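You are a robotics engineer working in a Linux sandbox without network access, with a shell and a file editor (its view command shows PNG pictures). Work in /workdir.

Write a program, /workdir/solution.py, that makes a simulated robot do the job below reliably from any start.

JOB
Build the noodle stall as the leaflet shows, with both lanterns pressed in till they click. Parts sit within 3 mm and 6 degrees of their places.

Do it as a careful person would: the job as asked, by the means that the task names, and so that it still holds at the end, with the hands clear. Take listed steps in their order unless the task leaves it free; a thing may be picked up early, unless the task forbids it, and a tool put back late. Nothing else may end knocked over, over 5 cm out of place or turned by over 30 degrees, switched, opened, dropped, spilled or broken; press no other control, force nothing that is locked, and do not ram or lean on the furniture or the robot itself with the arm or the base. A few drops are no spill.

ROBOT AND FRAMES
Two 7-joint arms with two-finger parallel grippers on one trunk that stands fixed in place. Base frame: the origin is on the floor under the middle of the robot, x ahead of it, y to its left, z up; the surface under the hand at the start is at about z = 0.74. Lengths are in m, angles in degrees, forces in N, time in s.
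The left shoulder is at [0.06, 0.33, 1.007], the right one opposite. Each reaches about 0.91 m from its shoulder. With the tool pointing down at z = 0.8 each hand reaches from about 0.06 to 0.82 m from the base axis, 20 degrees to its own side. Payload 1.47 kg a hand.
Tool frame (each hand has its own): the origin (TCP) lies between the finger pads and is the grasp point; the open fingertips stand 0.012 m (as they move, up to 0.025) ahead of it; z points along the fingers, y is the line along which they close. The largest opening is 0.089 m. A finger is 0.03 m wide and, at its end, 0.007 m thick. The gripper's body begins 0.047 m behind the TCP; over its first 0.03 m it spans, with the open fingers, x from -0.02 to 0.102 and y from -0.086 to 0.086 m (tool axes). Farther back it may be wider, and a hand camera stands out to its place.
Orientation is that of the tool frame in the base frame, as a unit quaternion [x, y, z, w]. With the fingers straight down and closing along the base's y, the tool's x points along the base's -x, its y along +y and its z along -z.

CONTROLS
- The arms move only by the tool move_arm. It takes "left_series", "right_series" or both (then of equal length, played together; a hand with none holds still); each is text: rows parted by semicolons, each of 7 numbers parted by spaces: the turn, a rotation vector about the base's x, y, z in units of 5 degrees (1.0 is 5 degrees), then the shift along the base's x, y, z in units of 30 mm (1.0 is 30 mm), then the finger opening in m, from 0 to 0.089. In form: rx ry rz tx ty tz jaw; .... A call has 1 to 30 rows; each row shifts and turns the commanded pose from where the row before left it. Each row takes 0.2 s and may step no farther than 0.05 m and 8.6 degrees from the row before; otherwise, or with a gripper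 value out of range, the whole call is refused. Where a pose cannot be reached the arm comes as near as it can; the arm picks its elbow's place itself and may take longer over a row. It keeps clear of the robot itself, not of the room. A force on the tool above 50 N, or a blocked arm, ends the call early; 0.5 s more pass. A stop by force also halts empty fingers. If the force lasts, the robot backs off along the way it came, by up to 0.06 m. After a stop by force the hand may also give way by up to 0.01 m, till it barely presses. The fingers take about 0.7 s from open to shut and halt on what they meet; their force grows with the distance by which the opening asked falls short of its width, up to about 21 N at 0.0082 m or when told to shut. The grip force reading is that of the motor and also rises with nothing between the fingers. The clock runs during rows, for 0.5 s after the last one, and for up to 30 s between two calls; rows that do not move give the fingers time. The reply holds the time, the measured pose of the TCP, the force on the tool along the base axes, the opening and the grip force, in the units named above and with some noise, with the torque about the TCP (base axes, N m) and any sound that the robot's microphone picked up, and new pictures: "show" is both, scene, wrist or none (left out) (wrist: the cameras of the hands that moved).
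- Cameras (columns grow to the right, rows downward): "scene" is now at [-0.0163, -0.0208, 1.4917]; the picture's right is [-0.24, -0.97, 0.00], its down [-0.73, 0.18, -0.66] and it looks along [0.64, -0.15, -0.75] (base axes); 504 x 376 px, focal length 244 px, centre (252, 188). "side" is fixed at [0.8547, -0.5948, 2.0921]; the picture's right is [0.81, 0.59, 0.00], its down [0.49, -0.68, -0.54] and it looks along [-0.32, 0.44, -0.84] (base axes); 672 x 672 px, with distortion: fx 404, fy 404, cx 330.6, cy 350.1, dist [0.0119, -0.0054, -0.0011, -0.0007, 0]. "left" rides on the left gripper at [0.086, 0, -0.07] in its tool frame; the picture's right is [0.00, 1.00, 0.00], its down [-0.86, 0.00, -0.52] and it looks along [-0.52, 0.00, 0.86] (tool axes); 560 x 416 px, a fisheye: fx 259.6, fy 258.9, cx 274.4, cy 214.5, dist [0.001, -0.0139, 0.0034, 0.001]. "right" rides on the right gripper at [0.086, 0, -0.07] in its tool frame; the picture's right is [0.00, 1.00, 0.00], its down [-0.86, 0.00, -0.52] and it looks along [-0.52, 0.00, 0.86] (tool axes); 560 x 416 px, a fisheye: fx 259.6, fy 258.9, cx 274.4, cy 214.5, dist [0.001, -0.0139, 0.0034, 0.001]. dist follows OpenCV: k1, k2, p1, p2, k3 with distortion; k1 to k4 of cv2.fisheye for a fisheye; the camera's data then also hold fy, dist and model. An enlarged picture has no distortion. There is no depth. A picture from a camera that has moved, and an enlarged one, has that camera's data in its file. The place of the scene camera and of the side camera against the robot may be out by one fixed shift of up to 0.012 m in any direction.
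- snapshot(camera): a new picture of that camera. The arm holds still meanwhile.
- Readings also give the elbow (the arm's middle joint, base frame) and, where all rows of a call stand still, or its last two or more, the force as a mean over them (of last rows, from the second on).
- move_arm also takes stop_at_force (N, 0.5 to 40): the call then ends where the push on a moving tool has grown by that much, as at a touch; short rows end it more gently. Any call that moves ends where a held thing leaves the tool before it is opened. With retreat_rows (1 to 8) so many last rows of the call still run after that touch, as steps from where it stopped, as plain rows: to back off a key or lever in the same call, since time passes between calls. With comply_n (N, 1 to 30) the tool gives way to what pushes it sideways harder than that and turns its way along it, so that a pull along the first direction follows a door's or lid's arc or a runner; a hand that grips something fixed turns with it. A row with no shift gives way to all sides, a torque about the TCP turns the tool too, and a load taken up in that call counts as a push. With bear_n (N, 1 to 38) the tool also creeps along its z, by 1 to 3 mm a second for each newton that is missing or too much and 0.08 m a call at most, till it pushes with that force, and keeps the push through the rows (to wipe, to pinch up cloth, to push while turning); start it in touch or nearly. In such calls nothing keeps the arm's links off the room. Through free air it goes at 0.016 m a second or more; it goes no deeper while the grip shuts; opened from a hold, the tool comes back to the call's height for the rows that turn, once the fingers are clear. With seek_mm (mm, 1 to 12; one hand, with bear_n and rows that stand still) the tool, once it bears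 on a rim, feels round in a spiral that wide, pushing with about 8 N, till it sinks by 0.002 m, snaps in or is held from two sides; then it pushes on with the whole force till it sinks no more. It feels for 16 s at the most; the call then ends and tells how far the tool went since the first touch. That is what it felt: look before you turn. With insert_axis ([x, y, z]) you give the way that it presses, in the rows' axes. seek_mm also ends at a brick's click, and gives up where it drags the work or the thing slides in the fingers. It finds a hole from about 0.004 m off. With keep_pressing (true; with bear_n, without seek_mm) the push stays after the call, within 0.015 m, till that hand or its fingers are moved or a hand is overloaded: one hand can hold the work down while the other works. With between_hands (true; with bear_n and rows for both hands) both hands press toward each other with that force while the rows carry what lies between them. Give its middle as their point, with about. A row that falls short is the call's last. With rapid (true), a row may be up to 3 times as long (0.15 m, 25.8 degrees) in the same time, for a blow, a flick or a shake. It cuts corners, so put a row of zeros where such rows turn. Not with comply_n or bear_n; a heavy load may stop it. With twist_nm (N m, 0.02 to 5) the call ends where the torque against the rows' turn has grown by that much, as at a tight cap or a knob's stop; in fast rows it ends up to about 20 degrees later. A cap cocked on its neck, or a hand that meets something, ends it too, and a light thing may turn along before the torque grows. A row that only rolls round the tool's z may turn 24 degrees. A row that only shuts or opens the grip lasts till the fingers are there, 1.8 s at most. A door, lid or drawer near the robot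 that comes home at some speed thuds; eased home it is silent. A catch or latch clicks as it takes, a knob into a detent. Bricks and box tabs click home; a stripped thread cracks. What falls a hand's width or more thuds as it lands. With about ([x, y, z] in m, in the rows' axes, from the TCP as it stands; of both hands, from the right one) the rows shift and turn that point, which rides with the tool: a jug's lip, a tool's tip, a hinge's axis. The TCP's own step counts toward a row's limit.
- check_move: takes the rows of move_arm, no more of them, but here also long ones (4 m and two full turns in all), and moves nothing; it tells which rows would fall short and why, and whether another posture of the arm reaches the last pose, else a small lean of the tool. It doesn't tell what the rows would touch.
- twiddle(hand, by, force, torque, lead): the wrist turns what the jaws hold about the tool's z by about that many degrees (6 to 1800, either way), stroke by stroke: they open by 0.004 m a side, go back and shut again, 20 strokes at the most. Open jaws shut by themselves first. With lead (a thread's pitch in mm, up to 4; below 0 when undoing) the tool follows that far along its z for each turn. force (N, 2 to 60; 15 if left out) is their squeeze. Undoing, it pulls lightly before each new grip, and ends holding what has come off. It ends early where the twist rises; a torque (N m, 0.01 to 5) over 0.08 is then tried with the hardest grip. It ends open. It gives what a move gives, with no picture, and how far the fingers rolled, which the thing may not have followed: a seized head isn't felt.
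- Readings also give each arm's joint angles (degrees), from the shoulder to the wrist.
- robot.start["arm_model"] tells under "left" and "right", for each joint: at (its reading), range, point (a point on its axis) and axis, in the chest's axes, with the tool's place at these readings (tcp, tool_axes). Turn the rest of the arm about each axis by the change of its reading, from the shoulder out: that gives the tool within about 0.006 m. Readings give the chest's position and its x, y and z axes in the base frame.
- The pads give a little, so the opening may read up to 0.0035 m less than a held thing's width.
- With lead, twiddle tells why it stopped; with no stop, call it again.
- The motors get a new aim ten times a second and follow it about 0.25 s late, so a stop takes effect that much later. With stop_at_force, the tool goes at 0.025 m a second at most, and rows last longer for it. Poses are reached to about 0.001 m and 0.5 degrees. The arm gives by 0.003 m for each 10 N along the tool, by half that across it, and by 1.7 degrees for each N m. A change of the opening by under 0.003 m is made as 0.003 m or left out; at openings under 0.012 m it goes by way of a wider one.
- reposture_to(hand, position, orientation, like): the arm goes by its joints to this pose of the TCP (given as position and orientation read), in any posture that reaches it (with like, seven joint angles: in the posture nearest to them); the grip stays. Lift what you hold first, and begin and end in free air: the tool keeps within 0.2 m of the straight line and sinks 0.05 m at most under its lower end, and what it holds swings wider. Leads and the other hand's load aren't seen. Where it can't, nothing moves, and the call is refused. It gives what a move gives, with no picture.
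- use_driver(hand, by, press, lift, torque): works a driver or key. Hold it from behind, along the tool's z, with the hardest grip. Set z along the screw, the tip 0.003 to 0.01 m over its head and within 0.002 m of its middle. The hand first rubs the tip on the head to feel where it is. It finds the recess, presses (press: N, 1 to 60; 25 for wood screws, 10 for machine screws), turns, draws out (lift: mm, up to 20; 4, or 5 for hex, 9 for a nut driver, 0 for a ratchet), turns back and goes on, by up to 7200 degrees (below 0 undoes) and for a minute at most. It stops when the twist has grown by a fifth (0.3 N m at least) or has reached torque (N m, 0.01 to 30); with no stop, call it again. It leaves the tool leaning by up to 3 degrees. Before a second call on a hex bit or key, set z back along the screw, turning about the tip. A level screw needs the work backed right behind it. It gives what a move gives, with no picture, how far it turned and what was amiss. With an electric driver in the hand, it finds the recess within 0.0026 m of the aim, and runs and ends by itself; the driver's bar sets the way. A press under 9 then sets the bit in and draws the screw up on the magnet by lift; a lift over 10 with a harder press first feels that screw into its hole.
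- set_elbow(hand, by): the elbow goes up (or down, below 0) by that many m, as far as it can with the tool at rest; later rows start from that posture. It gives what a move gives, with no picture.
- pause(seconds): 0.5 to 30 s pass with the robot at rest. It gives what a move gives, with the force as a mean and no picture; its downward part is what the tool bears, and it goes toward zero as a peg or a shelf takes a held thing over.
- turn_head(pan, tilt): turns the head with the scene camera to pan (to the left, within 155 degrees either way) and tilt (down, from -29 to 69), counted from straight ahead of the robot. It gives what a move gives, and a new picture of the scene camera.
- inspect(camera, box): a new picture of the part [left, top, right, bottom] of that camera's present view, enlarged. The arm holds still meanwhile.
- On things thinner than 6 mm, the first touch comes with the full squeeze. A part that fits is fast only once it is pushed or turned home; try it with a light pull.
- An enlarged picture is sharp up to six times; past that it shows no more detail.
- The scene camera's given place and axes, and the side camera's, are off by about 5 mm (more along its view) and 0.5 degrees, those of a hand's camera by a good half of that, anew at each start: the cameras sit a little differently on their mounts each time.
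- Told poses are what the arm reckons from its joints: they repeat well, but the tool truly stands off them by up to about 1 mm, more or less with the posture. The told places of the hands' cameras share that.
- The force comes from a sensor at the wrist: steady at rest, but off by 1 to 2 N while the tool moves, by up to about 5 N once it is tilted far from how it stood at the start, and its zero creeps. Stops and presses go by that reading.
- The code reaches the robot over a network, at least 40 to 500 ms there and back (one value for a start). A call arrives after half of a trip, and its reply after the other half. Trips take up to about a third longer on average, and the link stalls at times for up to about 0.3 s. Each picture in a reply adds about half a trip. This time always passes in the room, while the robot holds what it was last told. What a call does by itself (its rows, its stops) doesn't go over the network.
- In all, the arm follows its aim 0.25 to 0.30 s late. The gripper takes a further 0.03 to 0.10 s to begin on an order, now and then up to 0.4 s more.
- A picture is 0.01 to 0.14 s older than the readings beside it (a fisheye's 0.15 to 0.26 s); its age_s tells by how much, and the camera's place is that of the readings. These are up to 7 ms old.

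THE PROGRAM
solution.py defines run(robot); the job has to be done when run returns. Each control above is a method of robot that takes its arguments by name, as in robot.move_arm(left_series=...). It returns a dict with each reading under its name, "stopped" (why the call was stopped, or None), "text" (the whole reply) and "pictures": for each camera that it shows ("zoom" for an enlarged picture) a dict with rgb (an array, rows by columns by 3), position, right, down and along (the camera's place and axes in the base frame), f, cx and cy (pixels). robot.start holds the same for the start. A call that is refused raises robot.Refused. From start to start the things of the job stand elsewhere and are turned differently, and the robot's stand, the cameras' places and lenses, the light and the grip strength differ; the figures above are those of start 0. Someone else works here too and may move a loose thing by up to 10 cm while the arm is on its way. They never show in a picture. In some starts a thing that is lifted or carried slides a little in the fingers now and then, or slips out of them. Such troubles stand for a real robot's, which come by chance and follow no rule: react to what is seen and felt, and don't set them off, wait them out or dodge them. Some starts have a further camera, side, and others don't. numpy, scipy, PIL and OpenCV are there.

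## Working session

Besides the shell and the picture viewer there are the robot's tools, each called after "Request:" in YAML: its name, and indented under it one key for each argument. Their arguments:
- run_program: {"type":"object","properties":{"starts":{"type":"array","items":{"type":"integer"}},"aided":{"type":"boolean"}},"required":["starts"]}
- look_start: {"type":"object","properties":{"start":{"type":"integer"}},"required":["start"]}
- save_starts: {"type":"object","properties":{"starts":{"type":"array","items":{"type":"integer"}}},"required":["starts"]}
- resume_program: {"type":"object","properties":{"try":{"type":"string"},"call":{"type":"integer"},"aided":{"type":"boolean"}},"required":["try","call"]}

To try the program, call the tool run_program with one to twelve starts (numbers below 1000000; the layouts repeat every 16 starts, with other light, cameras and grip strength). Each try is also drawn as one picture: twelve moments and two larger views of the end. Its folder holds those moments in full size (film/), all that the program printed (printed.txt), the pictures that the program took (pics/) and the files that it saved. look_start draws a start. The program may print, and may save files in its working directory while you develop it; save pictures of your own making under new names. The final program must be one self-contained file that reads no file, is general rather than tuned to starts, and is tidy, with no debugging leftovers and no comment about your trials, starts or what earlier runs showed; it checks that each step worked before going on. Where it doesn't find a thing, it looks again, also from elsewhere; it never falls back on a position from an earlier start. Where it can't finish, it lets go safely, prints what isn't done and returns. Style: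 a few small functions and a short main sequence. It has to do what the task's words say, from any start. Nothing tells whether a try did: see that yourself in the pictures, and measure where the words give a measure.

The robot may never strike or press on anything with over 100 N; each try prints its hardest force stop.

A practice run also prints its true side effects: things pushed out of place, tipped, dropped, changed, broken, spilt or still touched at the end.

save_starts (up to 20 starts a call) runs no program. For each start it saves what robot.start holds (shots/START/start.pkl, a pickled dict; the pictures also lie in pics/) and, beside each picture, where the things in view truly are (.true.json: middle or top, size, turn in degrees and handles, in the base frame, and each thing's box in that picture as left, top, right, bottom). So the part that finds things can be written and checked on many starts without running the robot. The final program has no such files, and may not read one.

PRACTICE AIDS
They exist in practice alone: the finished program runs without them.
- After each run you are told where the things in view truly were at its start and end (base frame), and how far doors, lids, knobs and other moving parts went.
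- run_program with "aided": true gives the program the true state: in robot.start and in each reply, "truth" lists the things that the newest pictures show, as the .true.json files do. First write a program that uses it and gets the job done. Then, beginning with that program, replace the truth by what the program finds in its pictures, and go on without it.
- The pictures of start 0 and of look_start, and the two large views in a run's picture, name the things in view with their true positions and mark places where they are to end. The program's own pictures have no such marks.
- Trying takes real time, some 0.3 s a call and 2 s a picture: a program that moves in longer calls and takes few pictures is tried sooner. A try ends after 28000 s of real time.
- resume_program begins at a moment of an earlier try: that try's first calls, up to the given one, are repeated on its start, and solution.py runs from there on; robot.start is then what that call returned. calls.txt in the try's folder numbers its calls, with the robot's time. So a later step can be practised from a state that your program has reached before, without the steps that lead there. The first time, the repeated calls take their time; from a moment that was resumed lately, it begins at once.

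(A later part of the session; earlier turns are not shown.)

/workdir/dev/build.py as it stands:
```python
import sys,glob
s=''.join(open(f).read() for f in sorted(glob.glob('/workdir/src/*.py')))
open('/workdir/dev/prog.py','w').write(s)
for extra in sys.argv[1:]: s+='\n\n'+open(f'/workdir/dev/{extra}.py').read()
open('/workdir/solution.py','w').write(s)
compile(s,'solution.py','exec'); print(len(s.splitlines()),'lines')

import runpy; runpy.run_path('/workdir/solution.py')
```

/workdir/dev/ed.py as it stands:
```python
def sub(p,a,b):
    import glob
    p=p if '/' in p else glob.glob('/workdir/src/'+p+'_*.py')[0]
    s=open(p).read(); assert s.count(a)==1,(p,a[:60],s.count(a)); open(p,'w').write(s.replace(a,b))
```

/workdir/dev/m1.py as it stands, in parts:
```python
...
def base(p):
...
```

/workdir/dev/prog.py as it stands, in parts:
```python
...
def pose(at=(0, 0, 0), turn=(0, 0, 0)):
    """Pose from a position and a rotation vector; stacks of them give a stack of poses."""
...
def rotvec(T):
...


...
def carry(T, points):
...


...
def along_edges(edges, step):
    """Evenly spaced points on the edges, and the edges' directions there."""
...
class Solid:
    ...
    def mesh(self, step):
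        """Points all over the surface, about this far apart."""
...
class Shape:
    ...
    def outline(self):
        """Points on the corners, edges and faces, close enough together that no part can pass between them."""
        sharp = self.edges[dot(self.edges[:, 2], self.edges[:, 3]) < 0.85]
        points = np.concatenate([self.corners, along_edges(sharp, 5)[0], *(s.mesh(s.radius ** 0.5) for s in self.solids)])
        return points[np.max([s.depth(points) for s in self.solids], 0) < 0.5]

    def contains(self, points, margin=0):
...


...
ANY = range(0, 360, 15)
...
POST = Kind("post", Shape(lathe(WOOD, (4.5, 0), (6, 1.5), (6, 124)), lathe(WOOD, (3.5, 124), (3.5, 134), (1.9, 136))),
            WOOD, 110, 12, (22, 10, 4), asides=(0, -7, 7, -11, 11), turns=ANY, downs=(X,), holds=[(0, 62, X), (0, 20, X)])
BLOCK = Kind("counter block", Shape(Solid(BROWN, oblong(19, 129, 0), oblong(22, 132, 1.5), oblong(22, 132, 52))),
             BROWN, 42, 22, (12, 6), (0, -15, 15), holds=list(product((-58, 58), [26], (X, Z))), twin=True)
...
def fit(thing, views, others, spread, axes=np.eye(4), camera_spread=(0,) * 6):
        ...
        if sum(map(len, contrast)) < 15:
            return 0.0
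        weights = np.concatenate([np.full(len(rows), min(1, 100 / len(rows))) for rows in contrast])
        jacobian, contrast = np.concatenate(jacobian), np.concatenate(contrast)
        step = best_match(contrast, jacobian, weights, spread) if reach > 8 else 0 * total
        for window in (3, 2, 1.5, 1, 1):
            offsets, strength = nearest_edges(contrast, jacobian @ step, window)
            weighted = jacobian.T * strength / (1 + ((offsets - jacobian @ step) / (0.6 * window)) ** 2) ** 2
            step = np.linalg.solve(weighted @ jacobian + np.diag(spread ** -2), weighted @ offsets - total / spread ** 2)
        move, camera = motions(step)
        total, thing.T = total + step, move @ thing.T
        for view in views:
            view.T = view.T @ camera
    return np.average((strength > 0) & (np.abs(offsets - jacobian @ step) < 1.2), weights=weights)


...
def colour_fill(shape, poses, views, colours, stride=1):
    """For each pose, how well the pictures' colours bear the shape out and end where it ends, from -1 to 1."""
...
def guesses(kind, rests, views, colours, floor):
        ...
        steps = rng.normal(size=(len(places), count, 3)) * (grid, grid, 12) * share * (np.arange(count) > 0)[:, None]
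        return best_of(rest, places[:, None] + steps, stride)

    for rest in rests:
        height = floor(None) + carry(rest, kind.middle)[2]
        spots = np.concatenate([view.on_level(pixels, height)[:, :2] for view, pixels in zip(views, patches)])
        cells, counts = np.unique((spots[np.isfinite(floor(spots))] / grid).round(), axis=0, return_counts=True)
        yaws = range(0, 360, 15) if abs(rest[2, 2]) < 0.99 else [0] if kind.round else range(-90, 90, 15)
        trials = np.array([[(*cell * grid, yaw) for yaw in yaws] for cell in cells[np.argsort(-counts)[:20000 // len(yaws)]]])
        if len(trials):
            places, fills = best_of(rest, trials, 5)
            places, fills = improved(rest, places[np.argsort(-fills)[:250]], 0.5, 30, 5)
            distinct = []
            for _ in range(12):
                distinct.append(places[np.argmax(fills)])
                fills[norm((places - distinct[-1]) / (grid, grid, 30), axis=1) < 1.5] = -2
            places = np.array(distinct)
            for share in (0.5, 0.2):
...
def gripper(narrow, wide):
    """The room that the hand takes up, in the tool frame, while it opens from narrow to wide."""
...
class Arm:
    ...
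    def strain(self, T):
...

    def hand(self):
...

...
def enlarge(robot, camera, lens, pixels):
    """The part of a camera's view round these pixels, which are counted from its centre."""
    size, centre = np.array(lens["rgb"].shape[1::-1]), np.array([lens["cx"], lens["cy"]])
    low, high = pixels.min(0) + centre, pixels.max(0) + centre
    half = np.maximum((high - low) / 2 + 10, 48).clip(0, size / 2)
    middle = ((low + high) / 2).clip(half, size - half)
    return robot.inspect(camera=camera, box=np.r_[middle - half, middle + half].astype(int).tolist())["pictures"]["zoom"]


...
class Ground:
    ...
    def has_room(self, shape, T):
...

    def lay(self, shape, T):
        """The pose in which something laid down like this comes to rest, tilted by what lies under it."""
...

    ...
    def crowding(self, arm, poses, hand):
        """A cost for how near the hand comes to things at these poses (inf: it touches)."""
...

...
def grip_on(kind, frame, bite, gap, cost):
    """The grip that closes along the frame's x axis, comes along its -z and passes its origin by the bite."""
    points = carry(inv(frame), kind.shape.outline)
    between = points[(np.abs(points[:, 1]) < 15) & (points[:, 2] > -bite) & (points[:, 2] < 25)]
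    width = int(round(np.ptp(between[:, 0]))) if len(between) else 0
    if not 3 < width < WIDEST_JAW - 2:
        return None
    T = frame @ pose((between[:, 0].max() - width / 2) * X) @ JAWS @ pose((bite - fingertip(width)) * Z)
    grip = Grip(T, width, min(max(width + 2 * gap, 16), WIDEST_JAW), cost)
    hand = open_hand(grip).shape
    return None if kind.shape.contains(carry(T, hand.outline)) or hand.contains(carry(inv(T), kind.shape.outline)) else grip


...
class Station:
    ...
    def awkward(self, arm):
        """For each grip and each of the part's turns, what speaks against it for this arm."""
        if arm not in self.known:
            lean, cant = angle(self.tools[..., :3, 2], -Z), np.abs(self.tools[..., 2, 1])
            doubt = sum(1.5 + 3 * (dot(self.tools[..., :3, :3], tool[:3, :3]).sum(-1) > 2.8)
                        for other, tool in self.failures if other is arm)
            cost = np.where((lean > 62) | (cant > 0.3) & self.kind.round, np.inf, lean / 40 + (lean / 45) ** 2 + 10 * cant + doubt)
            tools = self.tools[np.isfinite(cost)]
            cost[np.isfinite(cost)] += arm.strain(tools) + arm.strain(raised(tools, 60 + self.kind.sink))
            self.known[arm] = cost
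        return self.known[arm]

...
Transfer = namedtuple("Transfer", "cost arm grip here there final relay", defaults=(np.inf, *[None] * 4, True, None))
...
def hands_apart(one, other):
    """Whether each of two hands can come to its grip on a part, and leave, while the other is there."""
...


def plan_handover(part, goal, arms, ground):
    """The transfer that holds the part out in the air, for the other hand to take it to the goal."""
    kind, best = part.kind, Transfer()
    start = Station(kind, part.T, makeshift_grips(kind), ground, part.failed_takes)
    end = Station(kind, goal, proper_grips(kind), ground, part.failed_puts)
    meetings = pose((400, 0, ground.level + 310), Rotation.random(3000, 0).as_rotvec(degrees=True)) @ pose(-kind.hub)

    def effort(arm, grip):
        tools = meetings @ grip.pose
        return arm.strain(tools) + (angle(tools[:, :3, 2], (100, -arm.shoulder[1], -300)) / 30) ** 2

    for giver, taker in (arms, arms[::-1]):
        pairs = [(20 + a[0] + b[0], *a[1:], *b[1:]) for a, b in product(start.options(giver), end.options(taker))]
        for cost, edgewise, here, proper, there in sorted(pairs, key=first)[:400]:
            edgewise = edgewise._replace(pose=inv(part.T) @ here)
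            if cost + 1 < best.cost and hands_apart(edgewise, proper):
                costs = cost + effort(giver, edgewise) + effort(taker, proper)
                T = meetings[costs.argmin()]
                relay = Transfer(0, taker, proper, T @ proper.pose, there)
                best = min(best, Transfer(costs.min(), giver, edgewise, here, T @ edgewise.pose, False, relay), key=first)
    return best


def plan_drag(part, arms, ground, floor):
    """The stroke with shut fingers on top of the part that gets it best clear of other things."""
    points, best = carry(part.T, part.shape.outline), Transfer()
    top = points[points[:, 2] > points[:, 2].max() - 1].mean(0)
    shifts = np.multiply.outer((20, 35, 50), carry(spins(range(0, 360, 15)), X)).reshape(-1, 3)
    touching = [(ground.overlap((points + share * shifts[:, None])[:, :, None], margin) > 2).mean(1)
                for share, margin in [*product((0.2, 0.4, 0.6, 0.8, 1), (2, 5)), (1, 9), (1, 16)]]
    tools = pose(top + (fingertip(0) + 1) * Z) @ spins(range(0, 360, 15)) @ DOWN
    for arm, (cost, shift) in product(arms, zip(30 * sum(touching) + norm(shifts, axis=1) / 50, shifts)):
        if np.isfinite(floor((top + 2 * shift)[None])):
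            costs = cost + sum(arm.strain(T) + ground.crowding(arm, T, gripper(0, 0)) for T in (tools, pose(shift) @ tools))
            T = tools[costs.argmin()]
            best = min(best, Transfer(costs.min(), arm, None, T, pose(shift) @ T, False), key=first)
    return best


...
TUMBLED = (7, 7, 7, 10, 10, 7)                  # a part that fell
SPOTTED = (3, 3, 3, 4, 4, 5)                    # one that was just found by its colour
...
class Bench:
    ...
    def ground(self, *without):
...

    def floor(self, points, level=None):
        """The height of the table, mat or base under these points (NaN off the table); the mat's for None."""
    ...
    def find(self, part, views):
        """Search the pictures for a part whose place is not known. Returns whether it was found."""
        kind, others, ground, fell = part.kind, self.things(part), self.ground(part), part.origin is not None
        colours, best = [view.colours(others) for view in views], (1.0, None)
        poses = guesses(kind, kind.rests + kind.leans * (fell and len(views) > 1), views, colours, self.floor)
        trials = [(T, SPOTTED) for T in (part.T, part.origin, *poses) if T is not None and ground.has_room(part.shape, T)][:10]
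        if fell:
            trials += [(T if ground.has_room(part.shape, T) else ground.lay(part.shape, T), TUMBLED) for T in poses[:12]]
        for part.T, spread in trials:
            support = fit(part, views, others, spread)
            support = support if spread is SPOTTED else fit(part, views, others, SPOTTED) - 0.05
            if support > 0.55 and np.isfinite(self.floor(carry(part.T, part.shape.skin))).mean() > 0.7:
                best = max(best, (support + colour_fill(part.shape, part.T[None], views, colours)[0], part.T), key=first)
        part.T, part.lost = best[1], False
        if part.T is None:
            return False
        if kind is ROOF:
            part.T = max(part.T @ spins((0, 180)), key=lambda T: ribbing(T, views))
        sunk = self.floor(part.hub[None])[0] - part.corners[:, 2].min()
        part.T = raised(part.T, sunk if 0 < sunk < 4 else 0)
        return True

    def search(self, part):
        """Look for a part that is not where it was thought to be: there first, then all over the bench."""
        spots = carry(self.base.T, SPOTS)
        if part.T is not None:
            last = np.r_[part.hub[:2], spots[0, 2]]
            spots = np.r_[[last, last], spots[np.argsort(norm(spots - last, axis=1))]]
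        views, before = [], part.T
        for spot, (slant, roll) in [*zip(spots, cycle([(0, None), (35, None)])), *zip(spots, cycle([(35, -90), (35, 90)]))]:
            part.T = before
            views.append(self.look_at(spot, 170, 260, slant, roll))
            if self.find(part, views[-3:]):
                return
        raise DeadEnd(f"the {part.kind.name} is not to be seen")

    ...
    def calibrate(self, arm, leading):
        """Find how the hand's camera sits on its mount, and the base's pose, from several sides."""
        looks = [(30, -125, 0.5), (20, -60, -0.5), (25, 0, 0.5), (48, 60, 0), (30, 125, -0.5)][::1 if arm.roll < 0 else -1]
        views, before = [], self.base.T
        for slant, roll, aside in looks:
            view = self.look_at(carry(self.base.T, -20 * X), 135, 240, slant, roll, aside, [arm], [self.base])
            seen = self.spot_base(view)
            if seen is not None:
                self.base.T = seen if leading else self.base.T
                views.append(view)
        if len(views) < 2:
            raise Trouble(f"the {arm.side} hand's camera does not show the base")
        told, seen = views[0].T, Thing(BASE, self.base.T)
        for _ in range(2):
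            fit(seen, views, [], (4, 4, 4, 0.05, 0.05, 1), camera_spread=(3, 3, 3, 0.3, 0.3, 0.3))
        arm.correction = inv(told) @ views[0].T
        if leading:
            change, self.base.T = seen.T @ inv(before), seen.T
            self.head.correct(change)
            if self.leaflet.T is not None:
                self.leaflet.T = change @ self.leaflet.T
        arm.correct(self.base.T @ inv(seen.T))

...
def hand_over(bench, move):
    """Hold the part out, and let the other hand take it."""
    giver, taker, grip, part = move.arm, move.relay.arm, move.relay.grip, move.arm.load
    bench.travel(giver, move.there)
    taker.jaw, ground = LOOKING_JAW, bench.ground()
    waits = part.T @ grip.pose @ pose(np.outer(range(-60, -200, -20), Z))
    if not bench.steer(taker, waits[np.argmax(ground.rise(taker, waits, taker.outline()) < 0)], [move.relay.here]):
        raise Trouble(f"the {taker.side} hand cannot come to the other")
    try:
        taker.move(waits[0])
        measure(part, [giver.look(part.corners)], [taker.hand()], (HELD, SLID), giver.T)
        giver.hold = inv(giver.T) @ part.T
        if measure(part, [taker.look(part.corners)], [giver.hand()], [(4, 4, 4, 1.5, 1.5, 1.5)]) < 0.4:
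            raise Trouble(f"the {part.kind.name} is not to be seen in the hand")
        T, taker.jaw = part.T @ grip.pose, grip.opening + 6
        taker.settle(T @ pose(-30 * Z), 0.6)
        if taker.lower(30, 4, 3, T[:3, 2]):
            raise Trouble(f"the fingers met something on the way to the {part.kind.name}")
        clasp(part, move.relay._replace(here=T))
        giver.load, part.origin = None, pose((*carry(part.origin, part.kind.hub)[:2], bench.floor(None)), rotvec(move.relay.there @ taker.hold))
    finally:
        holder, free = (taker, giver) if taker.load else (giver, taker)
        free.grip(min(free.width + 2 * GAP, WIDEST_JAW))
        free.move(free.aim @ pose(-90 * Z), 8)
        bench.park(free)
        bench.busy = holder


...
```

View /workdir/v.png

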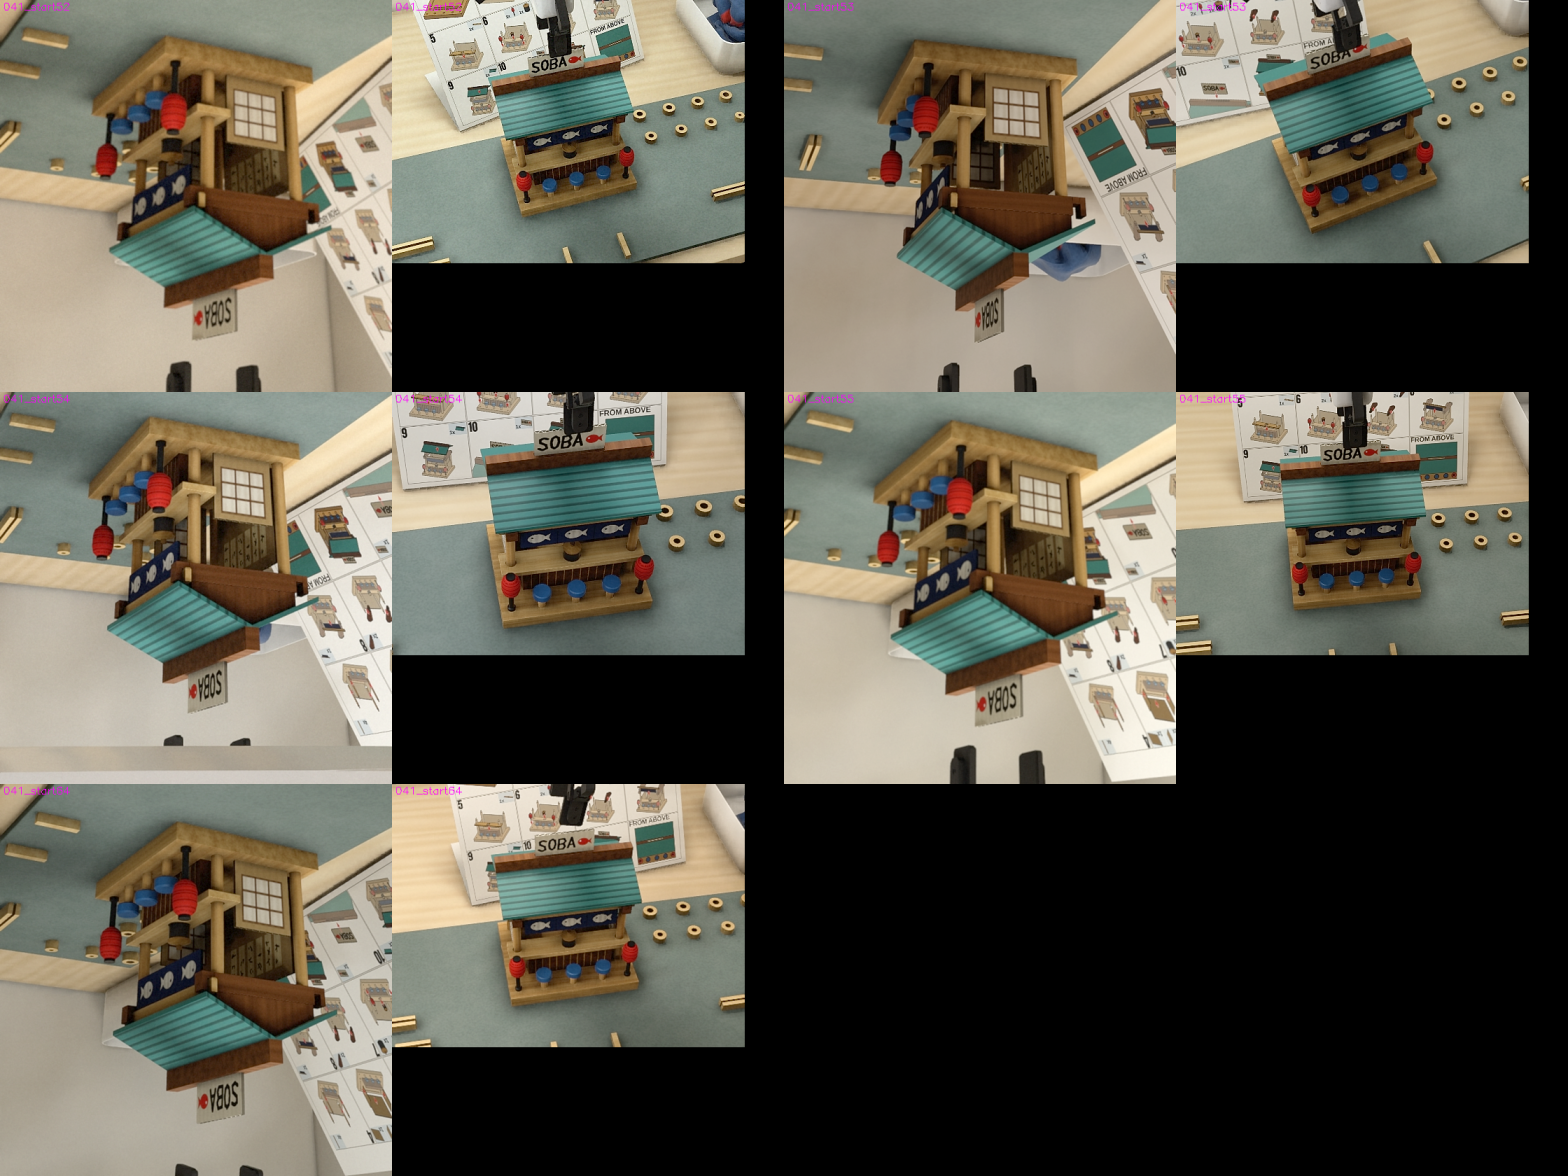

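```bash
cd /workdir/dev; cp -r ../src src_ctx11; cat ed.py; python3 - <<'E'
from ed import sub
sub('a','''        points = np.concatenate([self.corners, along_edges(sharp, 5)[0], *(s.mesh(s.radius ** 0.5) for s in self.solids)])
''','''        faces = [s.mesh(s.radius ** 0.5) for s in self.solids]
        points = np.concatenate([self.corners, along_edges(sharp, 5)[0], *faces])
''')
sub('b','''asides=(0, -7, 7, -11, 11), turns=ANY, downs=(X,), holds=[(0, 62, X), (0, 20, X)])''','''asides=(0, -7, 7, -11, 11), turns=ANY, downs=(X,),
            holds=[(0, 62, X), (0, 20, X)])''')
sub('c','''            step = np.linalg.solve(weighted @ jacobian + np.diag(spread ** -2), weighted @ offsets - total / spread ** 2)
''','''            step = np.linalg.solve(weighted @ jacobian + np.diag(spread ** -2),
                                   weighted @ offsets - total / spread ** 2)
''')
sub('c','''        trials = np.array([[(*cell * grid, yaw) for yaw in yaws] for cell in cells[np.argsort(-counts)[:20000 // len(yaws)]]])
''','''        cells = cells[np.argsort(-counts)[:20000 // len(yaws)]]
        trials = np.array([[(*cell * grid, yaw) for yaw in yaws] for cell in cells])
''')
sub('d','''    return robot.inspect(camera=camera, box=np.r_[middle - half, middle + half].astype(int).tolist())["pictures"]["zoom"]''','''    corners = np.r_[middle - half, middle + half].astype(int).tolist()
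    return robot.inspect(camera=camera, box=corners)["pictures"]["zoom"]''')
sub('e','''    return None if kind.shape.contains(carry(T, hand.outline)) or hand.contains(carry(inv(T), kind.shape.outline)) else grip
''','''    clash = kind.shape.contains(carry(T, hand.outline)) or hand.contains(carry(inv(T), kind.shape.outline))
    return None if clash else grip
''')
sub('e','''            cost = np.where((lean > 62) | (cant > 0.3) & self.kind.round, np.inf, lean / 40 + (lean / 45) ** 2 + 10 * cant + doubt)
''','''            ruled_out = (lean > 62) | (cant > 0.3) & self.kind.round
            cost = np.where(ruled_out, np.inf, lean / 40 + (lean / 45) ** 2 + 10 * cant + doubt)
''')
sub('e','''            if cost + 1 < best.cost and hands_apart(edgewise, proper):
                costs = cost + effort(giver, edgewise) + effort(taker, proper)
                T = meetings[costs.argmin()]
                relay = Transfer(0, taker, proper, T @ proper.pose, there)
                best = min(best, Transfer(costs.min(), giver, edgewise, here, T @ edgewise.pose, False, relay), key=first)
''','''            if cost + 1 < best.cost and hands_apart(edgewise, proper):
                costs = cost + effort(giver, edgewise) + effort(taker, proper)
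                T = meetings[costs.argmin()]
                relay = Transfer(0, taker, proper, T @ proper.pose, there)
                move = Transfer(costs.min(), giver, edgewise, here, T @ edgewise.pose, False, relay)
                best = min(best, move, key=first)
''')
sub('e','''            costs = cost + sum(arm.strain(T) + ground.crowding(arm, T, gripper(0, 0)) for T in (tools, pose(shift) @ tools))
''','''            ends = tools, pose(shift) @ tools
            costs = cost + sum(arm.strain(T) + ground.crowding(arm, T, gripper(0, 0)) for T in ends)
''')
sub('f','''        trials = [(T, SPOTTED) for T in (part.T, part.origin, *poses) if T is not None and ground.has_room(part.shape, T)][:10]
        if fell:
            trials += [(T if ground.has_room(part.shape, T) else ground.lay(part.shape, T), TUMBLED) for T in poses[:12]]
''','''        likely = [T for T in (part.T, part.origin, *poses) if T is not None and ground.has_room(part.shape, T)]
        trials = [(T, SPOTTED) for T in likely[:10]]
        for T in poses[:12] if fell else ():
            trials.append((T if ground.has_room(part.shape, T) else ground.lay(part.shape, T), TUMBLED))
''')
sub('f','''                best = max(best, (support + colour_fill(part.shape, part.T[None], views, colours)[0], part.T), key=first)
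''','''                fill = colour_fill(part.shape, part.T[None], views, colours)[0]
                best = max(best, (support + fill, part.T), key=first)
''')
sub('f','''        views, before = [], part.T
        for spot, (slant, roll) in [*zip(spots, cycle([(0, None), (35, None)])), *zip(spots, cycle([(35, -90), (35, 90)]))]:
''','''        looks = [*zip(spots, cycle([(0, None), (35, None)])), *zip(spots, cycle([(35, -90), (35, 90)]))]
        views, before = [], part.T
        for spot, (slant, roll) in looks:
''')
sub('f','''(30, 125, -0.5)][::1 if arm.roll < 0 else -1]
        views, before = [], self.base.T
        for slant, roll, aside in looks:
''','''(30, 125, -0.5)]
        views, before = [], self.base.T
        for slant, roll, aside in looks if arm.roll < 0 else reversed(looks):
''')
sub('g','''        giver.load, part.origin = None, pose((*carry(part.origin, part.kind.hub)[:2], bench.floor(None)), rotvec(move.relay.there @ taker.hold))
''','''        x, y, _ = carry(part.origin, part.kind.hub)
        giver.load, part.origin = None, pose((x, y, bench.floor(None)), rotvec(move.relay.there @ taker.hold))
''')
E
cd ..; awk 'length>120 {print FILENAME": "FNR": "length}' src/*.py; python3 dev/build.py debug; python3 -m pyflakes dev/prog.py 2>&1 | head; cat truth_all.txt | head -30
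```

```text
def sub(p,a,b):
    import glob
    p=p if '/' in p else glob.glob('/workdir/src/'+p+'_*.py')[0]
    s=open(p).read(); assert s.count(a)==1,(p,a[:60],s.count(a)); open(p,'w').write(s.replace(a,b))
1929 lines
python3.13: No module named pyflakes
START 0 ['scene', 'right', 'left', 'side'] [0.3756, 0.1121, 1.0883] [0.3818, -0.2604, 1.0769] [-13.6, 49.0] [-0.0, 0.0001, 1.0071]
    counter block [0.541, -0.13, 0.775] [0.132, 0.022, 0.052] 89.0 0 [0.749, 0.801] 
    counter plank [0.465, -0.152, 0.762] [0.188, 0.036, 0.007] -90.0 0 [0.759, 0.766] 
    gable beam [0.448, -0.363, 0.774] [0.014, 0.138, 0.051] -26.0 0 [0.749, 0.8] 
    gable beam [0.596, -0.364, 0.774] [0.014, 0.138, 0.051] 151.0 0 [0.749, 0.8] 
    menu wall [0.56, 0.143, 0.803] [0.136, 0.004, 0.108] -90.0 0 [0.749, 0.857] 
    noodle pot [0.417, -0.136, 0.755] [0.024, 0.024, 0.031] 30.0 0 [0.74, 0.771] 
    peg stool [0.553, -0.587, 0.761] [0.024, 0.024, 0.042] -111.0 0 [0.74, 0.782] 
    peg stool [0.672, -0.404, 0.77] [0.024, 0.024, 0.042] -91.0 0 [0.749, 0.791] 
    peg stool [0.778, -0.344, 0.761] [0.024, 0.024, 0.042] -42.0 0 [0.74, 0.782] 
    shop curtain [0.512, -0.427, 0.77] [0.186, 0.006, 0.042] -90.0 0 [0.749, 0.791] 
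    stall post [0.73, -0.502, 0.817] [0.012, 0.012, 0.136] -90.0 0 [0.749, 0.885] 
    stall post [0.73, -0.442, 0.817] [0.012, 0.012, 0.136] -90.0 0 [0.749, 0.885] 
    stall post [0.73, -0.382, 0.817] [0.012, 0.012, 0.136] -90.0 0 [0.749, 0.885] 
    stall post [0.73, -0.322, 0.817] [0.012, 0.012, 0.136] -90.0 0 [0.749, 0.885] 
    window wall [0.512, 0.093, 0.788] [0.064, 0.004, 0.078] -90.0 0 [0.749, 0.827] 
    window wall [0.512, 0.193, 0.788] [0.064, 0.004, 0.078] -90.0 0 [0.749, 0.827] 
START 1 ['scene', 'right', 'left', 'side'] [0.4433, 0.1336, 1.014] [0.5558, -0.3433, 1.0115] [-4.1, 51.2] [0.0001, 0.0001, 1.0072]
    counter block [0.407, -0.11, 0.775] [0.132, 0.022, 0.052] -89.0 0 [0.749, 0.801] 
    counter plank [0.365, -0.052, 0.762] [0.188, 0.036, 0.007] -90.0 0 [0.759, 0.766] 
    gable beam [0.465, -0.282, 0.774] [0.014, 0.138, 0.051] 0.0 0 [0.749, 0.8] 
    gable beam [0.503, -0.274, 0.774] [0.014, 0.138, 0.051] -175.0 0 [0.749, 0.8] 
    menu wall [0.46, 0.243, 0.803] [0.136, 0.004, 0.108] -90.0 0 [0.749, 0.857] 
    noodle pot [0.337, -0.343, 0.764] [0.024, 0.024, 0.031] -61.0 0 [0.749, 0.78] 
    peg stool [0.457, -0.401, 0.77] [0.024, 0.024, 0.042] -97.0 0 [0.749, 0.791] 
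    peg stool [0.672, -0.193, 0.761] [0.024, 0.024, 0.042] -130.0 0 [0.74, 0.782] 
    peg stool [0.826, -0.313, 0.761] [0.024, 0.024, 0.042] -141.0 0 [0.74, 0.782] 
    shop curtain [0.412, -0.327, 0.77] [0.186, 0.006, 0.042] -90.0 0 [0.749, 0.791] 
    stall post [0.63, -0.402, 0.817] [0.012, 0.012, 0.136] -90.0 0 [0.749, 0.885] 
    stall post [0.63, -0.342, 0.817] [0.012, 0.012, 0.136] -90.0 0 [0.749, 0.885] 
```

Request:
run_program:
  starts: [56,57,58,59,60,61,63,67]

```text
start 56: the program ran to its end; ended at 1149 s after 820 calls; force stops 0; side effects: none; picture: runs/042_start56/film.png
truly, at the start (base frame, m): stall post middle [0.68, -0.272, 0.817], turned -90.0 degrees; stall post middle [0.68, -0.332, 0.817], turned -90.0 degrees; stall post middle [0.68, -0.392, 0.817], turned -90.0 degrees; stall post middle [0.68, -0.452, 0.817], turned -90.0 degrees; peg stool middle [0.698, -0.237, 0.77], turned 154.0 degrees; peg stool middle [0.808, -0.376, 0.761], turned -135.0 degrees; peg stool middle [0.534, -0.479, 0.77], turned -4.0 degrees; menu wall middle [0.51, 0.193, 0.803], turned -90.0 degrees; window wall middle [0.462, 0.243, 0.788], turned -90.0 degrees; window wall middle [0.462, 0.143, 0.788], turned -90.0 degrees; counter block middle [0.474, -0.102, 0.775], turned -90.0 degrees; counter plank middle [0.415, -0.102, 0.762], turned -90.0 degrees; noodle pot middle [0.414, -0.324, 0.764], turned -139.0 degrees; gable beam middle [0.565, -0.332, 0.774], turned 0.0 degrees; gable beam middle [0.495, -0.263, 0.774], turned 4.0 degrees; shop curtain middle [0.462, -0.377, 0.77], turned -90.0 degrees
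truly, at the end (base frame, m): stall post middle [0.577, -0.027, 0.823], turned -57.0 degrees; stall post middle [0.673, -0.027, 0.823], turned -61.0 degrees; stall post middle [0.577, -0.187, 0.823], turned -76.0 degrees; stall post middle [0.673, -0.187, 0.823], turned -60.0 degrees; peg stool middle [0.538, -0.061, 0.776], turned -173.0 degrees; peg stool middle [0.538, -0.153, 0.776], turned 76.0 degrees; peg stool middle [0.538, -0.107, 0.776], turned 35.0 degrees; menu wall middle [0.673, -0.107, 0.809], turned -90.0 degrees; window wall middle [0.63, -0.027, 0.794], turned 180.0 degrees; window wall middle [0.63, -0.187, 0.794], turned 180.0 degrees; counter block middle [0.577, -0.107, 0.781], turned -90.0 degrees; counter plank middle [0.578, -0.106, 0.81], turned -90.0 degrees; noodle pot middle [0.579, -0.106, 0.822], turned -124.0 degrees; gable beam middle [0.626, -0.026, 0.904], turned 90.0 degrees; gable beam middle [0.626, -0.187, 0.904], turned 90.0 degrees; shop curtain middle [0.567, -0.107, 0.876], turned -90.0 degrees
The stall is built.

start 57: the program ran to its end; ended at 1191 s after 870 calls; force stops 0; side effects: none; picture: runs/042_start57/film.png
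truly, at the start (base frame, m): stall post middle [0.63, -0.272, 0.817], turned -90.0 degrees; stall post middle [0.63, -0.332, 0.817], turned -90.0 degrees; stall post middle [0.63, -0.392, 0.817], turned -90.0 degrees; stall post middle [0.63, -0.452, 0.817], turned -90.0 degrees; peg stool middle [0.786, -0.408, 0.761], turned -74.0 degrees; peg stool middle [0.73, -0.346, 0.761], turned 179.0 degrees; peg stool middle [0.565, -0.467, 0.77], turned 93.0 degrees; menu wall middle [0.46, 0.193, 0.803], turned -90.0 degrees; window wall middle [0.412, 0.243, 0.788], turned -90.0 degrees; window wall middle [0.412, 0.143, 0.788], turned -90.0 degrees; counter block middle [0.421, -0.072, 0.775], turned 95.0 degrees; counter plank middle [0.365, -0.102, 0.762], turned -90.0 degrees; noodle pot middle [0.354, -0.424, 0.764], turned 105.0 degrees; gable beam middle [0.515, -0.332, 0.774], turned 0.0 degrees; gable beam middle [0.476, -0.356, 0.774], turned -6.0 degrees; shop curtain middle [0.412, -0.377, 0.77], turned -90.0 degrees
truly, at the end (base frame, m): stall post middle [0.527, -0.187, 0.823], turned -74.0 degrees; stall post middle [0.623, -0.187, 0.823], turned -74.0 degrees; stall post middle [0.623, -0.026, 0.823], turned -60.0 degrees; stall post middle [0.527, -0.026, 0.823], turned -43.0 degrees; peg stool middle [0.488, -0.153, 0.776], turned 155.0 degrees; peg stool middle [0.488, -0.06, 0.776], turned -142.0 degrees; peg stool middle [0.488, -0.106, 0.776], turned 108.0 degrees; menu wall middle [0.623, -0.107, 0.809], turned -90.0 degrees; window wall middle [0.58, -0.027, 0.794], turned 180.0 degrees; window wall middle [0.58, -0.187, 0.794], turned 180.0 degrees; counter block middle [0.528, -0.107, 0.781], turned 90.0 degrees; counter plank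 middle [0.528, -0.106, 0.81], turned -90.0 degrees; noodle pot middle [0.528, -0.106, 0.822], turned -129.0 degrees; gable beam middle [0.576, -0.187, 0.904], turned 90.0 degrees; gable beam middle [0.576, -0.026, 0.904], turned 90.0 degrees; shop curtain middle [0.516, -0.107, 0.876], turned -90.0 degrees
The stall is built.

start 58: the program ran to its end; ended at 1256 s after 872 calls; force stops 0; side effects: none; picture: runs/042_start58/film.png
truly, at the start (base frame, m): stall post middle [0.53, -0.372, 0.817], turned -90.0 degrees; stall post middle [0.53, -0.432, 0.817], turned -90.0 degrees; stall post middle [0.53, -0.492, 0.817], turned -90.0 degrees; stall post middle [0.53, -0.552, 0.817], turned -90.0 degrees; peg stool middle [0.643, -0.445, 0.761], turned 157.0 degrees; peg stool middle [0.562, -0.393, 0.77], turned 3.0 degrees; peg stool middle [0.416, -0.504, 0.77], turned -5.0 degrees; menu wall middle [0.36, 0.093, 0.803], turned -90.0 degrees; window wall middle [0.312, 0.143, 0.788], turned -90.0 degrees; window wall middle [0.312, 0.043, 0.788], turned -90.0 degrees; counter block middle [0.324, -0.202, 0.775], turned -90.0 degrees; counter plank middle [0.265, -0.202, 0.762], turned -90.0 degrees; noodle pot middle [0.269, -0.444, 0.764], turned -59.0 degrees; gable beam middle [0.425, -0.399, 0.774], turned 154.0 degrees; gable beam middle [0.351, -0.455, 0.774], turned 169.0 degrees; shop curtain middle [0.312, -0.477, 0.77], turned -90.0 degrees
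truly, at the end (base frame, m): stall post middle [0.523, -0.287, 0.823], turned -75.0 degrees; stall post middle [0.426, -0.127, 0.823], turned -45.0 degrees; stall post middle [0.427, -0.287, 0.823], turned -60.0 degrees; stall post middle [0.522, -0.127, 0.823], turned -43.0 degrees; peg stool middle [0.388, -0.162, 0.776], turned -92.0 degrees; peg stool middle [0.388, -0.254, 0.776], turned 25.0 degrees; peg stool middle [0.388, -0.208, 0.776], turned 54.0 degrees; menu wall middle [0.52, -0.208, 0.809], turned -90.0 degrees; window wall middle [0.48, -0.287, 0.794], turned -180.0 degrees; window wall middle [0.479, -0.127, 0.794], turned -180.0 degrees; counter block middle [0.426, -0.207, 0.781], turned -90.0 degrees; counter plank middle [0.427, -0.208, 0.81], turned -90.0 degrees; noodle pot middle [0.427, -0.208, 0.822], turned 8.0 degrees; gable beam middle [0.475, -0.127, 0.904], turned -90.0 degrees; gable beam middle [0.476, -0.287, 0.904], turned -90.0 degrees; shop curtain middle [0.415, -0.207, 0.876], turned -90.0 degrees
The stall is built.

start 59: the program ran to its end; ended at 1219 s after 845 calls; force stops 0; side effects: none; picture: runs/042_start59/film.png
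truly, at the start (base frame, m): stall post middle [0.63, -0.372, 0.817], turned -90.0 degrees; stall post middle [0.63, -0.432, 0.817], turned -90.0 degrees; stall post middle [0.63, -0.492, 0.817], turned -90.0 degrees; stall post middle [0.63, -0.552, 0.817], turned -90.0 degrees; peg stool middle [0.591, -0.348, 0.77], turned -115.0 degrees; peg stool middle [0.676, -0.38, 0.761], turned -78.0 degrees; peg stool middle [0.523, -0.546, 0.77], turned 140.0 degrees; menu wall middle [0.46, 0.093, 0.803], turned -90.0 degrees; window wall middle [0.412, 0.143, 0.788], turned -90.0 degrees; window wall middle [0.412, 0.043, 0.788], turned -90.0 degrees; counter block middle [0.424, -0.202, 0.775], turned -90.0 degrees; counter plank middle [0.365, -0.202, 0.762], turned -90.0 degrees; noodle pot middle [0.371, -0.443, 0.764], turned -106.0 degrees; gable beam middle [0.515, -0.432, 0.774], turned 0.0 degrees; gable beam middle [0.465, -0.432, 0.774], turned 0.0 degrees; shop curtain middle [0.412, -0.477, 0.77], turned -90.0 degrees
truly, at the end (base frame, m): stall post middle [0.526, -0.127, 0.823], turned -62.0 degrees; stall post middle [0.622, -0.127, 0.823], turned -60.0 degrees; stall post middle [0.526, -0.287, 0.823], turned -75.0 degrees; stall post middle [0.622, -0.288, 0.823], turned -60.0 degrees; peg stool middle [0.487, -0.161, 0.776], turned -141.0 degrees; peg stool middle [0.487, -0.253, 0.776], turned -123.0 degrees; peg stool middle [0.487, -0.207, 0.776], turned -77.0 degrees; menu wall middle [0.625, -0.207, 0.809], turned -90.0 degrees; window wall middle [0.579, -0.127, 0.794], turned -180.0 degrees; window wall middle [0.578, -0.287, 0.794], turned 180.0 degrees; counter block middle [0.527, -0.208, 0.781], turned -90.0 degrees; counter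 plank middle [0.527, -0.207, 0.81], turned -90.0 degrees; noodle pot middle [0.527, -0.208, 0.822], turned -25.0 degrees; gable beam middle [0.575, -0.127, 0.904], turned 90.0 degrees; gable beam middle [0.575, -0.287, 0.904], turned 90.0 degrees; shop curtain middle [0.515, -0.208, 0.876], turned -90.0 degrees
The stall is built.

start 60: the program ran to its end; ended at 1341 s after 873 calls; force stops 0; side effects: none; picture: runs/042_start60/film.png
truly, at the start (base frame, m): stall post middle [0.63, -0.322, 0.817], turned -90.0 degrees; stall post middle [0.63, -0.382, 0.817], turned -90.0 degrees; stall post middle [0.63, -0.442, 0.817], turned -90.0 degrees; stall post middle [0.63, -0.502, 0.817], turned -90.0 degrees; peg stool middle [0.663, -0.343, 0.77], turned -86.0 degrees; peg stool middle [0.581, -0.342, 0.77], turned 70.0 degrees; peg stool middle [0.443, -0.547, 0.77], turned -152.0 degrees; menu wall middle [0.46, 0.143, 0.803], turned -90.0 degrees; window wall middle [0.412, 0.193, 0.788], turned -90.0 degrees; window wall middle [0.412, 0.093, 0.788], turned -90.0 degrees; counter block middle [0.417, -0.183, 0.775], turned 93.0 degrees; counter plank middle [0.365, -0.152, 0.762], turned -90.0 degrees; noodle pot middle [0.312, -0.287, 0.751], turned 87.0 degrees; gable beam middle [0.515, -0.382, 0.774], turned 0.0 degrees; gable beam middle [0.465, -0.382, 0.774], turned 0.0 degrees; shop curtain middle [0.412, -0.427, 0.77], turned -90.0 degrees
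truly, at the end (base frame, m): stall post middle [0.527, -0.077, 0.823], turned -60.0 degrees; stall post middle [0.623, -0.077, 0.823], turned -61.0 degrees; stall post middle [0.528, -0.237, 0.823], turned -76.0 degrees; stall post middle [0.623, -0.237, 0.823], turned -61.0 degrees; peg stool middle [0.488, -0.203, 0.776], turned -56.0 degrees; peg stool middle [0.488, -0.111, 0.776], turned 51.0 degrees; peg stool middle [0.488, -0.157, 0.776], turned -99.0 degrees; menu wall middle [0.625, -0.156, 0.809], turned -90.0 degrees; window wall middle [0.579, -0.077, 0.794], turned -180.0 degrees; window wall middle [0.58, -0.236, 0.794], turned -180.0 degrees; counter block middle [0.527, -0.157, 0.781], turned 90.0 degrees; counter plank middle [0.528, -0.157, 0.81], turned -90.0 degrees; noodle pot middle [0.529, -0.157, 0.822], turned 102.0 degrees; gable beam middle [0.575, -0.076, 0.904], turned 90.0 degrees; gable beam middle [0.576, -0.237, 0.904], turned 90.0 degrees; shop curtain middle [0.516, -0.158, 0.876], turned -90.0 degrees
The stall is built.

start 61: the program ran to its end; ended at 1610 s after 874 calls; force stops 0; side effects: none; picture: runs/042_start61/film.png
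truly, at the start (base frame, m): stall post middle [0.68, -0.322, 0.817], turned -90.0 degrees; stall post middle [0.68, -0.382, 0.817], turned -90.0 degrees; stall post middle [0.68, -0.442, 0.817], turned -90.0 degrees; stall post middle [0.68, -0.502, 0.817], turned -90.0 degrees; peg stool middle [0.62, -0.322, 0.77], turned -90.0 degrees; peg stool middle [0.845, -0.473, 0.761], turned -86.0 degrees; peg stool middle [0.489, -0.573, 0.77], turned -162.0 degrees; menu wall middle [0.51, 0.143, 0.803], turned -90.0 degrees; window wall middle [0.462, 0.193, 0.788], turned -90.0 degrees; window wall middle [0.462, 0.093, 0.788], turned -90.0 degrees; counter block middle [0.594, -0.282, 0.775], turned -179.0 degrees; counter plank middle [0.415, -0.152, 0.762], turned -90.0 degrees; noodle pot middle [0.429, -0.365, 0.764], turned -146.0 degrees; gable beam middle [0.565, -0.382, 0.774], turned 0.0 degrees; gable beam middle [0.417, -0.517, 0.774], turned 4.0 degrees; shop curtain middle [0.462, -0.427, 0.77], turned -90.0 degrees
truly, at the end (base frame, m): stall post middle [0.577, -0.077, 0.823], turned -61.0 degrees; stall post middle [0.673, -0.237, 0.823], turned -78.0 degrees; stall post middle [0.673, -0.077, 0.823], turned -60.0 degrees; stall post middle [0.577, -0.237, 0.823], turned -61.0 degrees; peg stool middle [0.538, -0.111, 0.776], turned -150.0 degrees; peg stool middle [0.538, -0.204, 0.776], turned 148.0 degrees; peg stool middle [0.538, -0.157, 0.776], turned -108.0 degrees; menu wall middle [0.675, -0.157, 0.809], turned -90.0 degrees; window wall middle [0.629, -0.237, 0.794], turned -180.0 degrees; window wall middle [0.629, -0.077, 0.794], turned -180.0 degrees; counter block middle [0.577, -0.157, 0.781], turned -90.0 degrees; counter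 plank middle [0.578, -0.158, 0.81], turned -90.0 degrees; noodle pot middle [0.578, -0.158, 0.822], turned -75.0 degrees; gable beam middle [0.625, -0.077, 0.904], turned -90.0 degrees; gable beam middle [0.625, -0.238, 0.904], turned 90.0 degrees; shop curtain middle [0.566, -0.158, 0.876], turned -90.0 degrees
Trying again: the fingers missed the lantern.
Trying again: the fingers missed the lantern.
The stall is built.

start 63: the program ran to its end; ended at 1488 s after 898 calls; force stops 0; side effects: none; picture: runs/042_start63/film.png
truly, at the start (base frame, m): stall post middle [0.68, -0.222, 0.817], turned -90.0 degrees; stall post middle [0.68, -0.282, 0.817], turned -90.0 degrees; stall post middle [0.68, -0.342, 0.817], turned -90.0 degrees; stall post middle [0.68, -0.402, 0.817], turned -90.0 degrees; peg stool middle [0.745, -0.337, 0.761], turned -36.0 degrees; peg stool middle [0.639, -0.276, 0.77], turned 153.0 degrees; peg stool middle [0.434, -0.338, 0.77], turned 0.0 degrees; menu wall middle [0.51, 0.243, 0.803], turned -90.0 degrees; window wall middle [0.462, 0.293, 0.788], turned -90.0 degrees; window wall middle [0.462, 0.193, 0.788], turned -90.0 degrees; counter block middle [0.474, -0.052, 0.775], turned -90.0 degrees; counter plank middle [0.415, -0.052, 0.762], turned -90.0 degrees; noodle pot middle [0.435, 0.107, 0.764], turned 122.0 degrees; gable beam middle [0.565, -0.282, 0.774], turned 0.0 degrees; gable beam middle [0.515, -0.282, 0.774], turned 0.0 degrees; shop curtain middle [0.462, -0.327, 0.77], turned -90.0 degrees
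truly, at the end (base frame, m): stall post middle [0.575, 0.023, 0.823], turned -62.0 degrees; stall post middle [0.671, 0.024, 0.823], turned -78.0 degrees; stall post middle [0.577, -0.137, 0.823], turned -60.0 degrees; stall post middle [0.673, -0.136, 0.823], turned -61.0 degrees; peg stool middle [0.536, -0.011, 0.776], turned 64.0 degrees; peg stool middle [0.537, -0.103, 0.776], turned -176.0 degrees; peg stool middle [0.537, -0.057, 0.776], turned 28.0 degrees; menu wall middle [0.674, -0.056, 0.809], turned -89.0 degrees; window wall middle [0.628, 0.025, 0.794], turned -179.0 degrees; window wall middle [0.629, -0.137, 0.794], turned -179.0 degrees; counter block middle [0.576, -0.057, 0.781], turned -89.0 degrees; counter plank middle [0.576, -0.057, 0.81], turned -89.0 degrees; noodle pot middle [0.577, -0.058, 0.822], turned 93.0 degrees; gable beam middle [0.624, 0.024, 0.904], turned 91.0 degrees; gable beam middle [0.625, -0.137, 0.904], turned 91.0 degrees; shop curtain middle [0.565, -0.057, 0.876], turned -90.0 degrees
Trying again: the right arm did not get through.
The stall is built.

start 67: the program ran to its end; ended at 1301 s after 892 calls; force stops 0; side effects: none; picture: runs/042_start67/film.png
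truly, at the start (base frame, m): stall post middle [0.58, -0.222, 0.817], turned -90.0 degrees; stall post middle [0.58, -0.282, 0.817], turned -90.0 degrees; stall post middle [0.58, -0.342, 0.817], turned -90.0 degrees; stall post middle [0.58, -0.402, 0.817], turned -90.0 degrees; peg stool middle [0.521, -0.301, 0.77], turned -50.0 degrees; peg stool middle [0.633, -0.327, 0.761], turned 75.0 degrees; peg stool middle [0.413, -0.498, 0.749], turned 172.0 degrees; menu wall middle [0.41, 0.243, 0.803], turned -90.0 degrees; window wall middle [0.362, 0.293, 0.788], turned -90.0 degrees; window wall middle [0.362, 0.193, 0.788], turned -90.0 degrees; counter block middle [0.374, -0.052, 0.775], turned -90.0 degrees; counter plank middle [0.315, -0.052, 0.762], turned -90.0 degrees; noodle pot middle [0.299, -0.392, 0.764], turned -163.0 degrees; gable beam middle [0.465, -0.282, 0.774], turned 0.0 degrees; gable beam middle [0.32, -0.277, 0.774], turned -5.0 degrees; shop curtain middle [0.362, -0.327, 0.77], turned -90.0 degrees
truly, at the end (base frame, m): stall post middle [0.477, 0.024, 0.823], turned -58.0 degrees; stall post middle [0.573, 0.024, 0.823], turned -59.0 degrees; stall post middle [0.477, -0.137, 0.823], turned -61.0 degrees; stall post middle [0.573, -0.137, 0.823], turned -57.0 degrees; peg stool middle [0.438, -0.011, 0.776], turned 106.0 degrees; peg stool middle [0.438, -0.057, 0.776], turned 62.0 degrees; peg stool middle [0.438, -0.103, 0.776], turned -94.0 degrees; menu wall middle [0.573, -0.057, 0.809], turned -90.0 degrees; window wall middle [0.53, 0.023, 0.794], turned -180.0 degrees; window wall middle [0.529, -0.137, 0.794], turned 180.0 degrees; counter block middle [0.477, -0.057, 0.781], turned -90.0 degrees; counter plank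 middle [0.477, -0.056, 0.81], turned -90.0 degrees; noodle pot middle [0.478, -0.056, 0.822], turned -74.0 degrees; gable beam middle [0.525, 0.024, 0.904], turned 90.0 degrees; gable beam middle [0.525, -0.138, 0.904], turned 90.0 degrees; shop curtain middle [0.466, -0.056, 0.876], turned -90.0 degrees
The stall is built.
```

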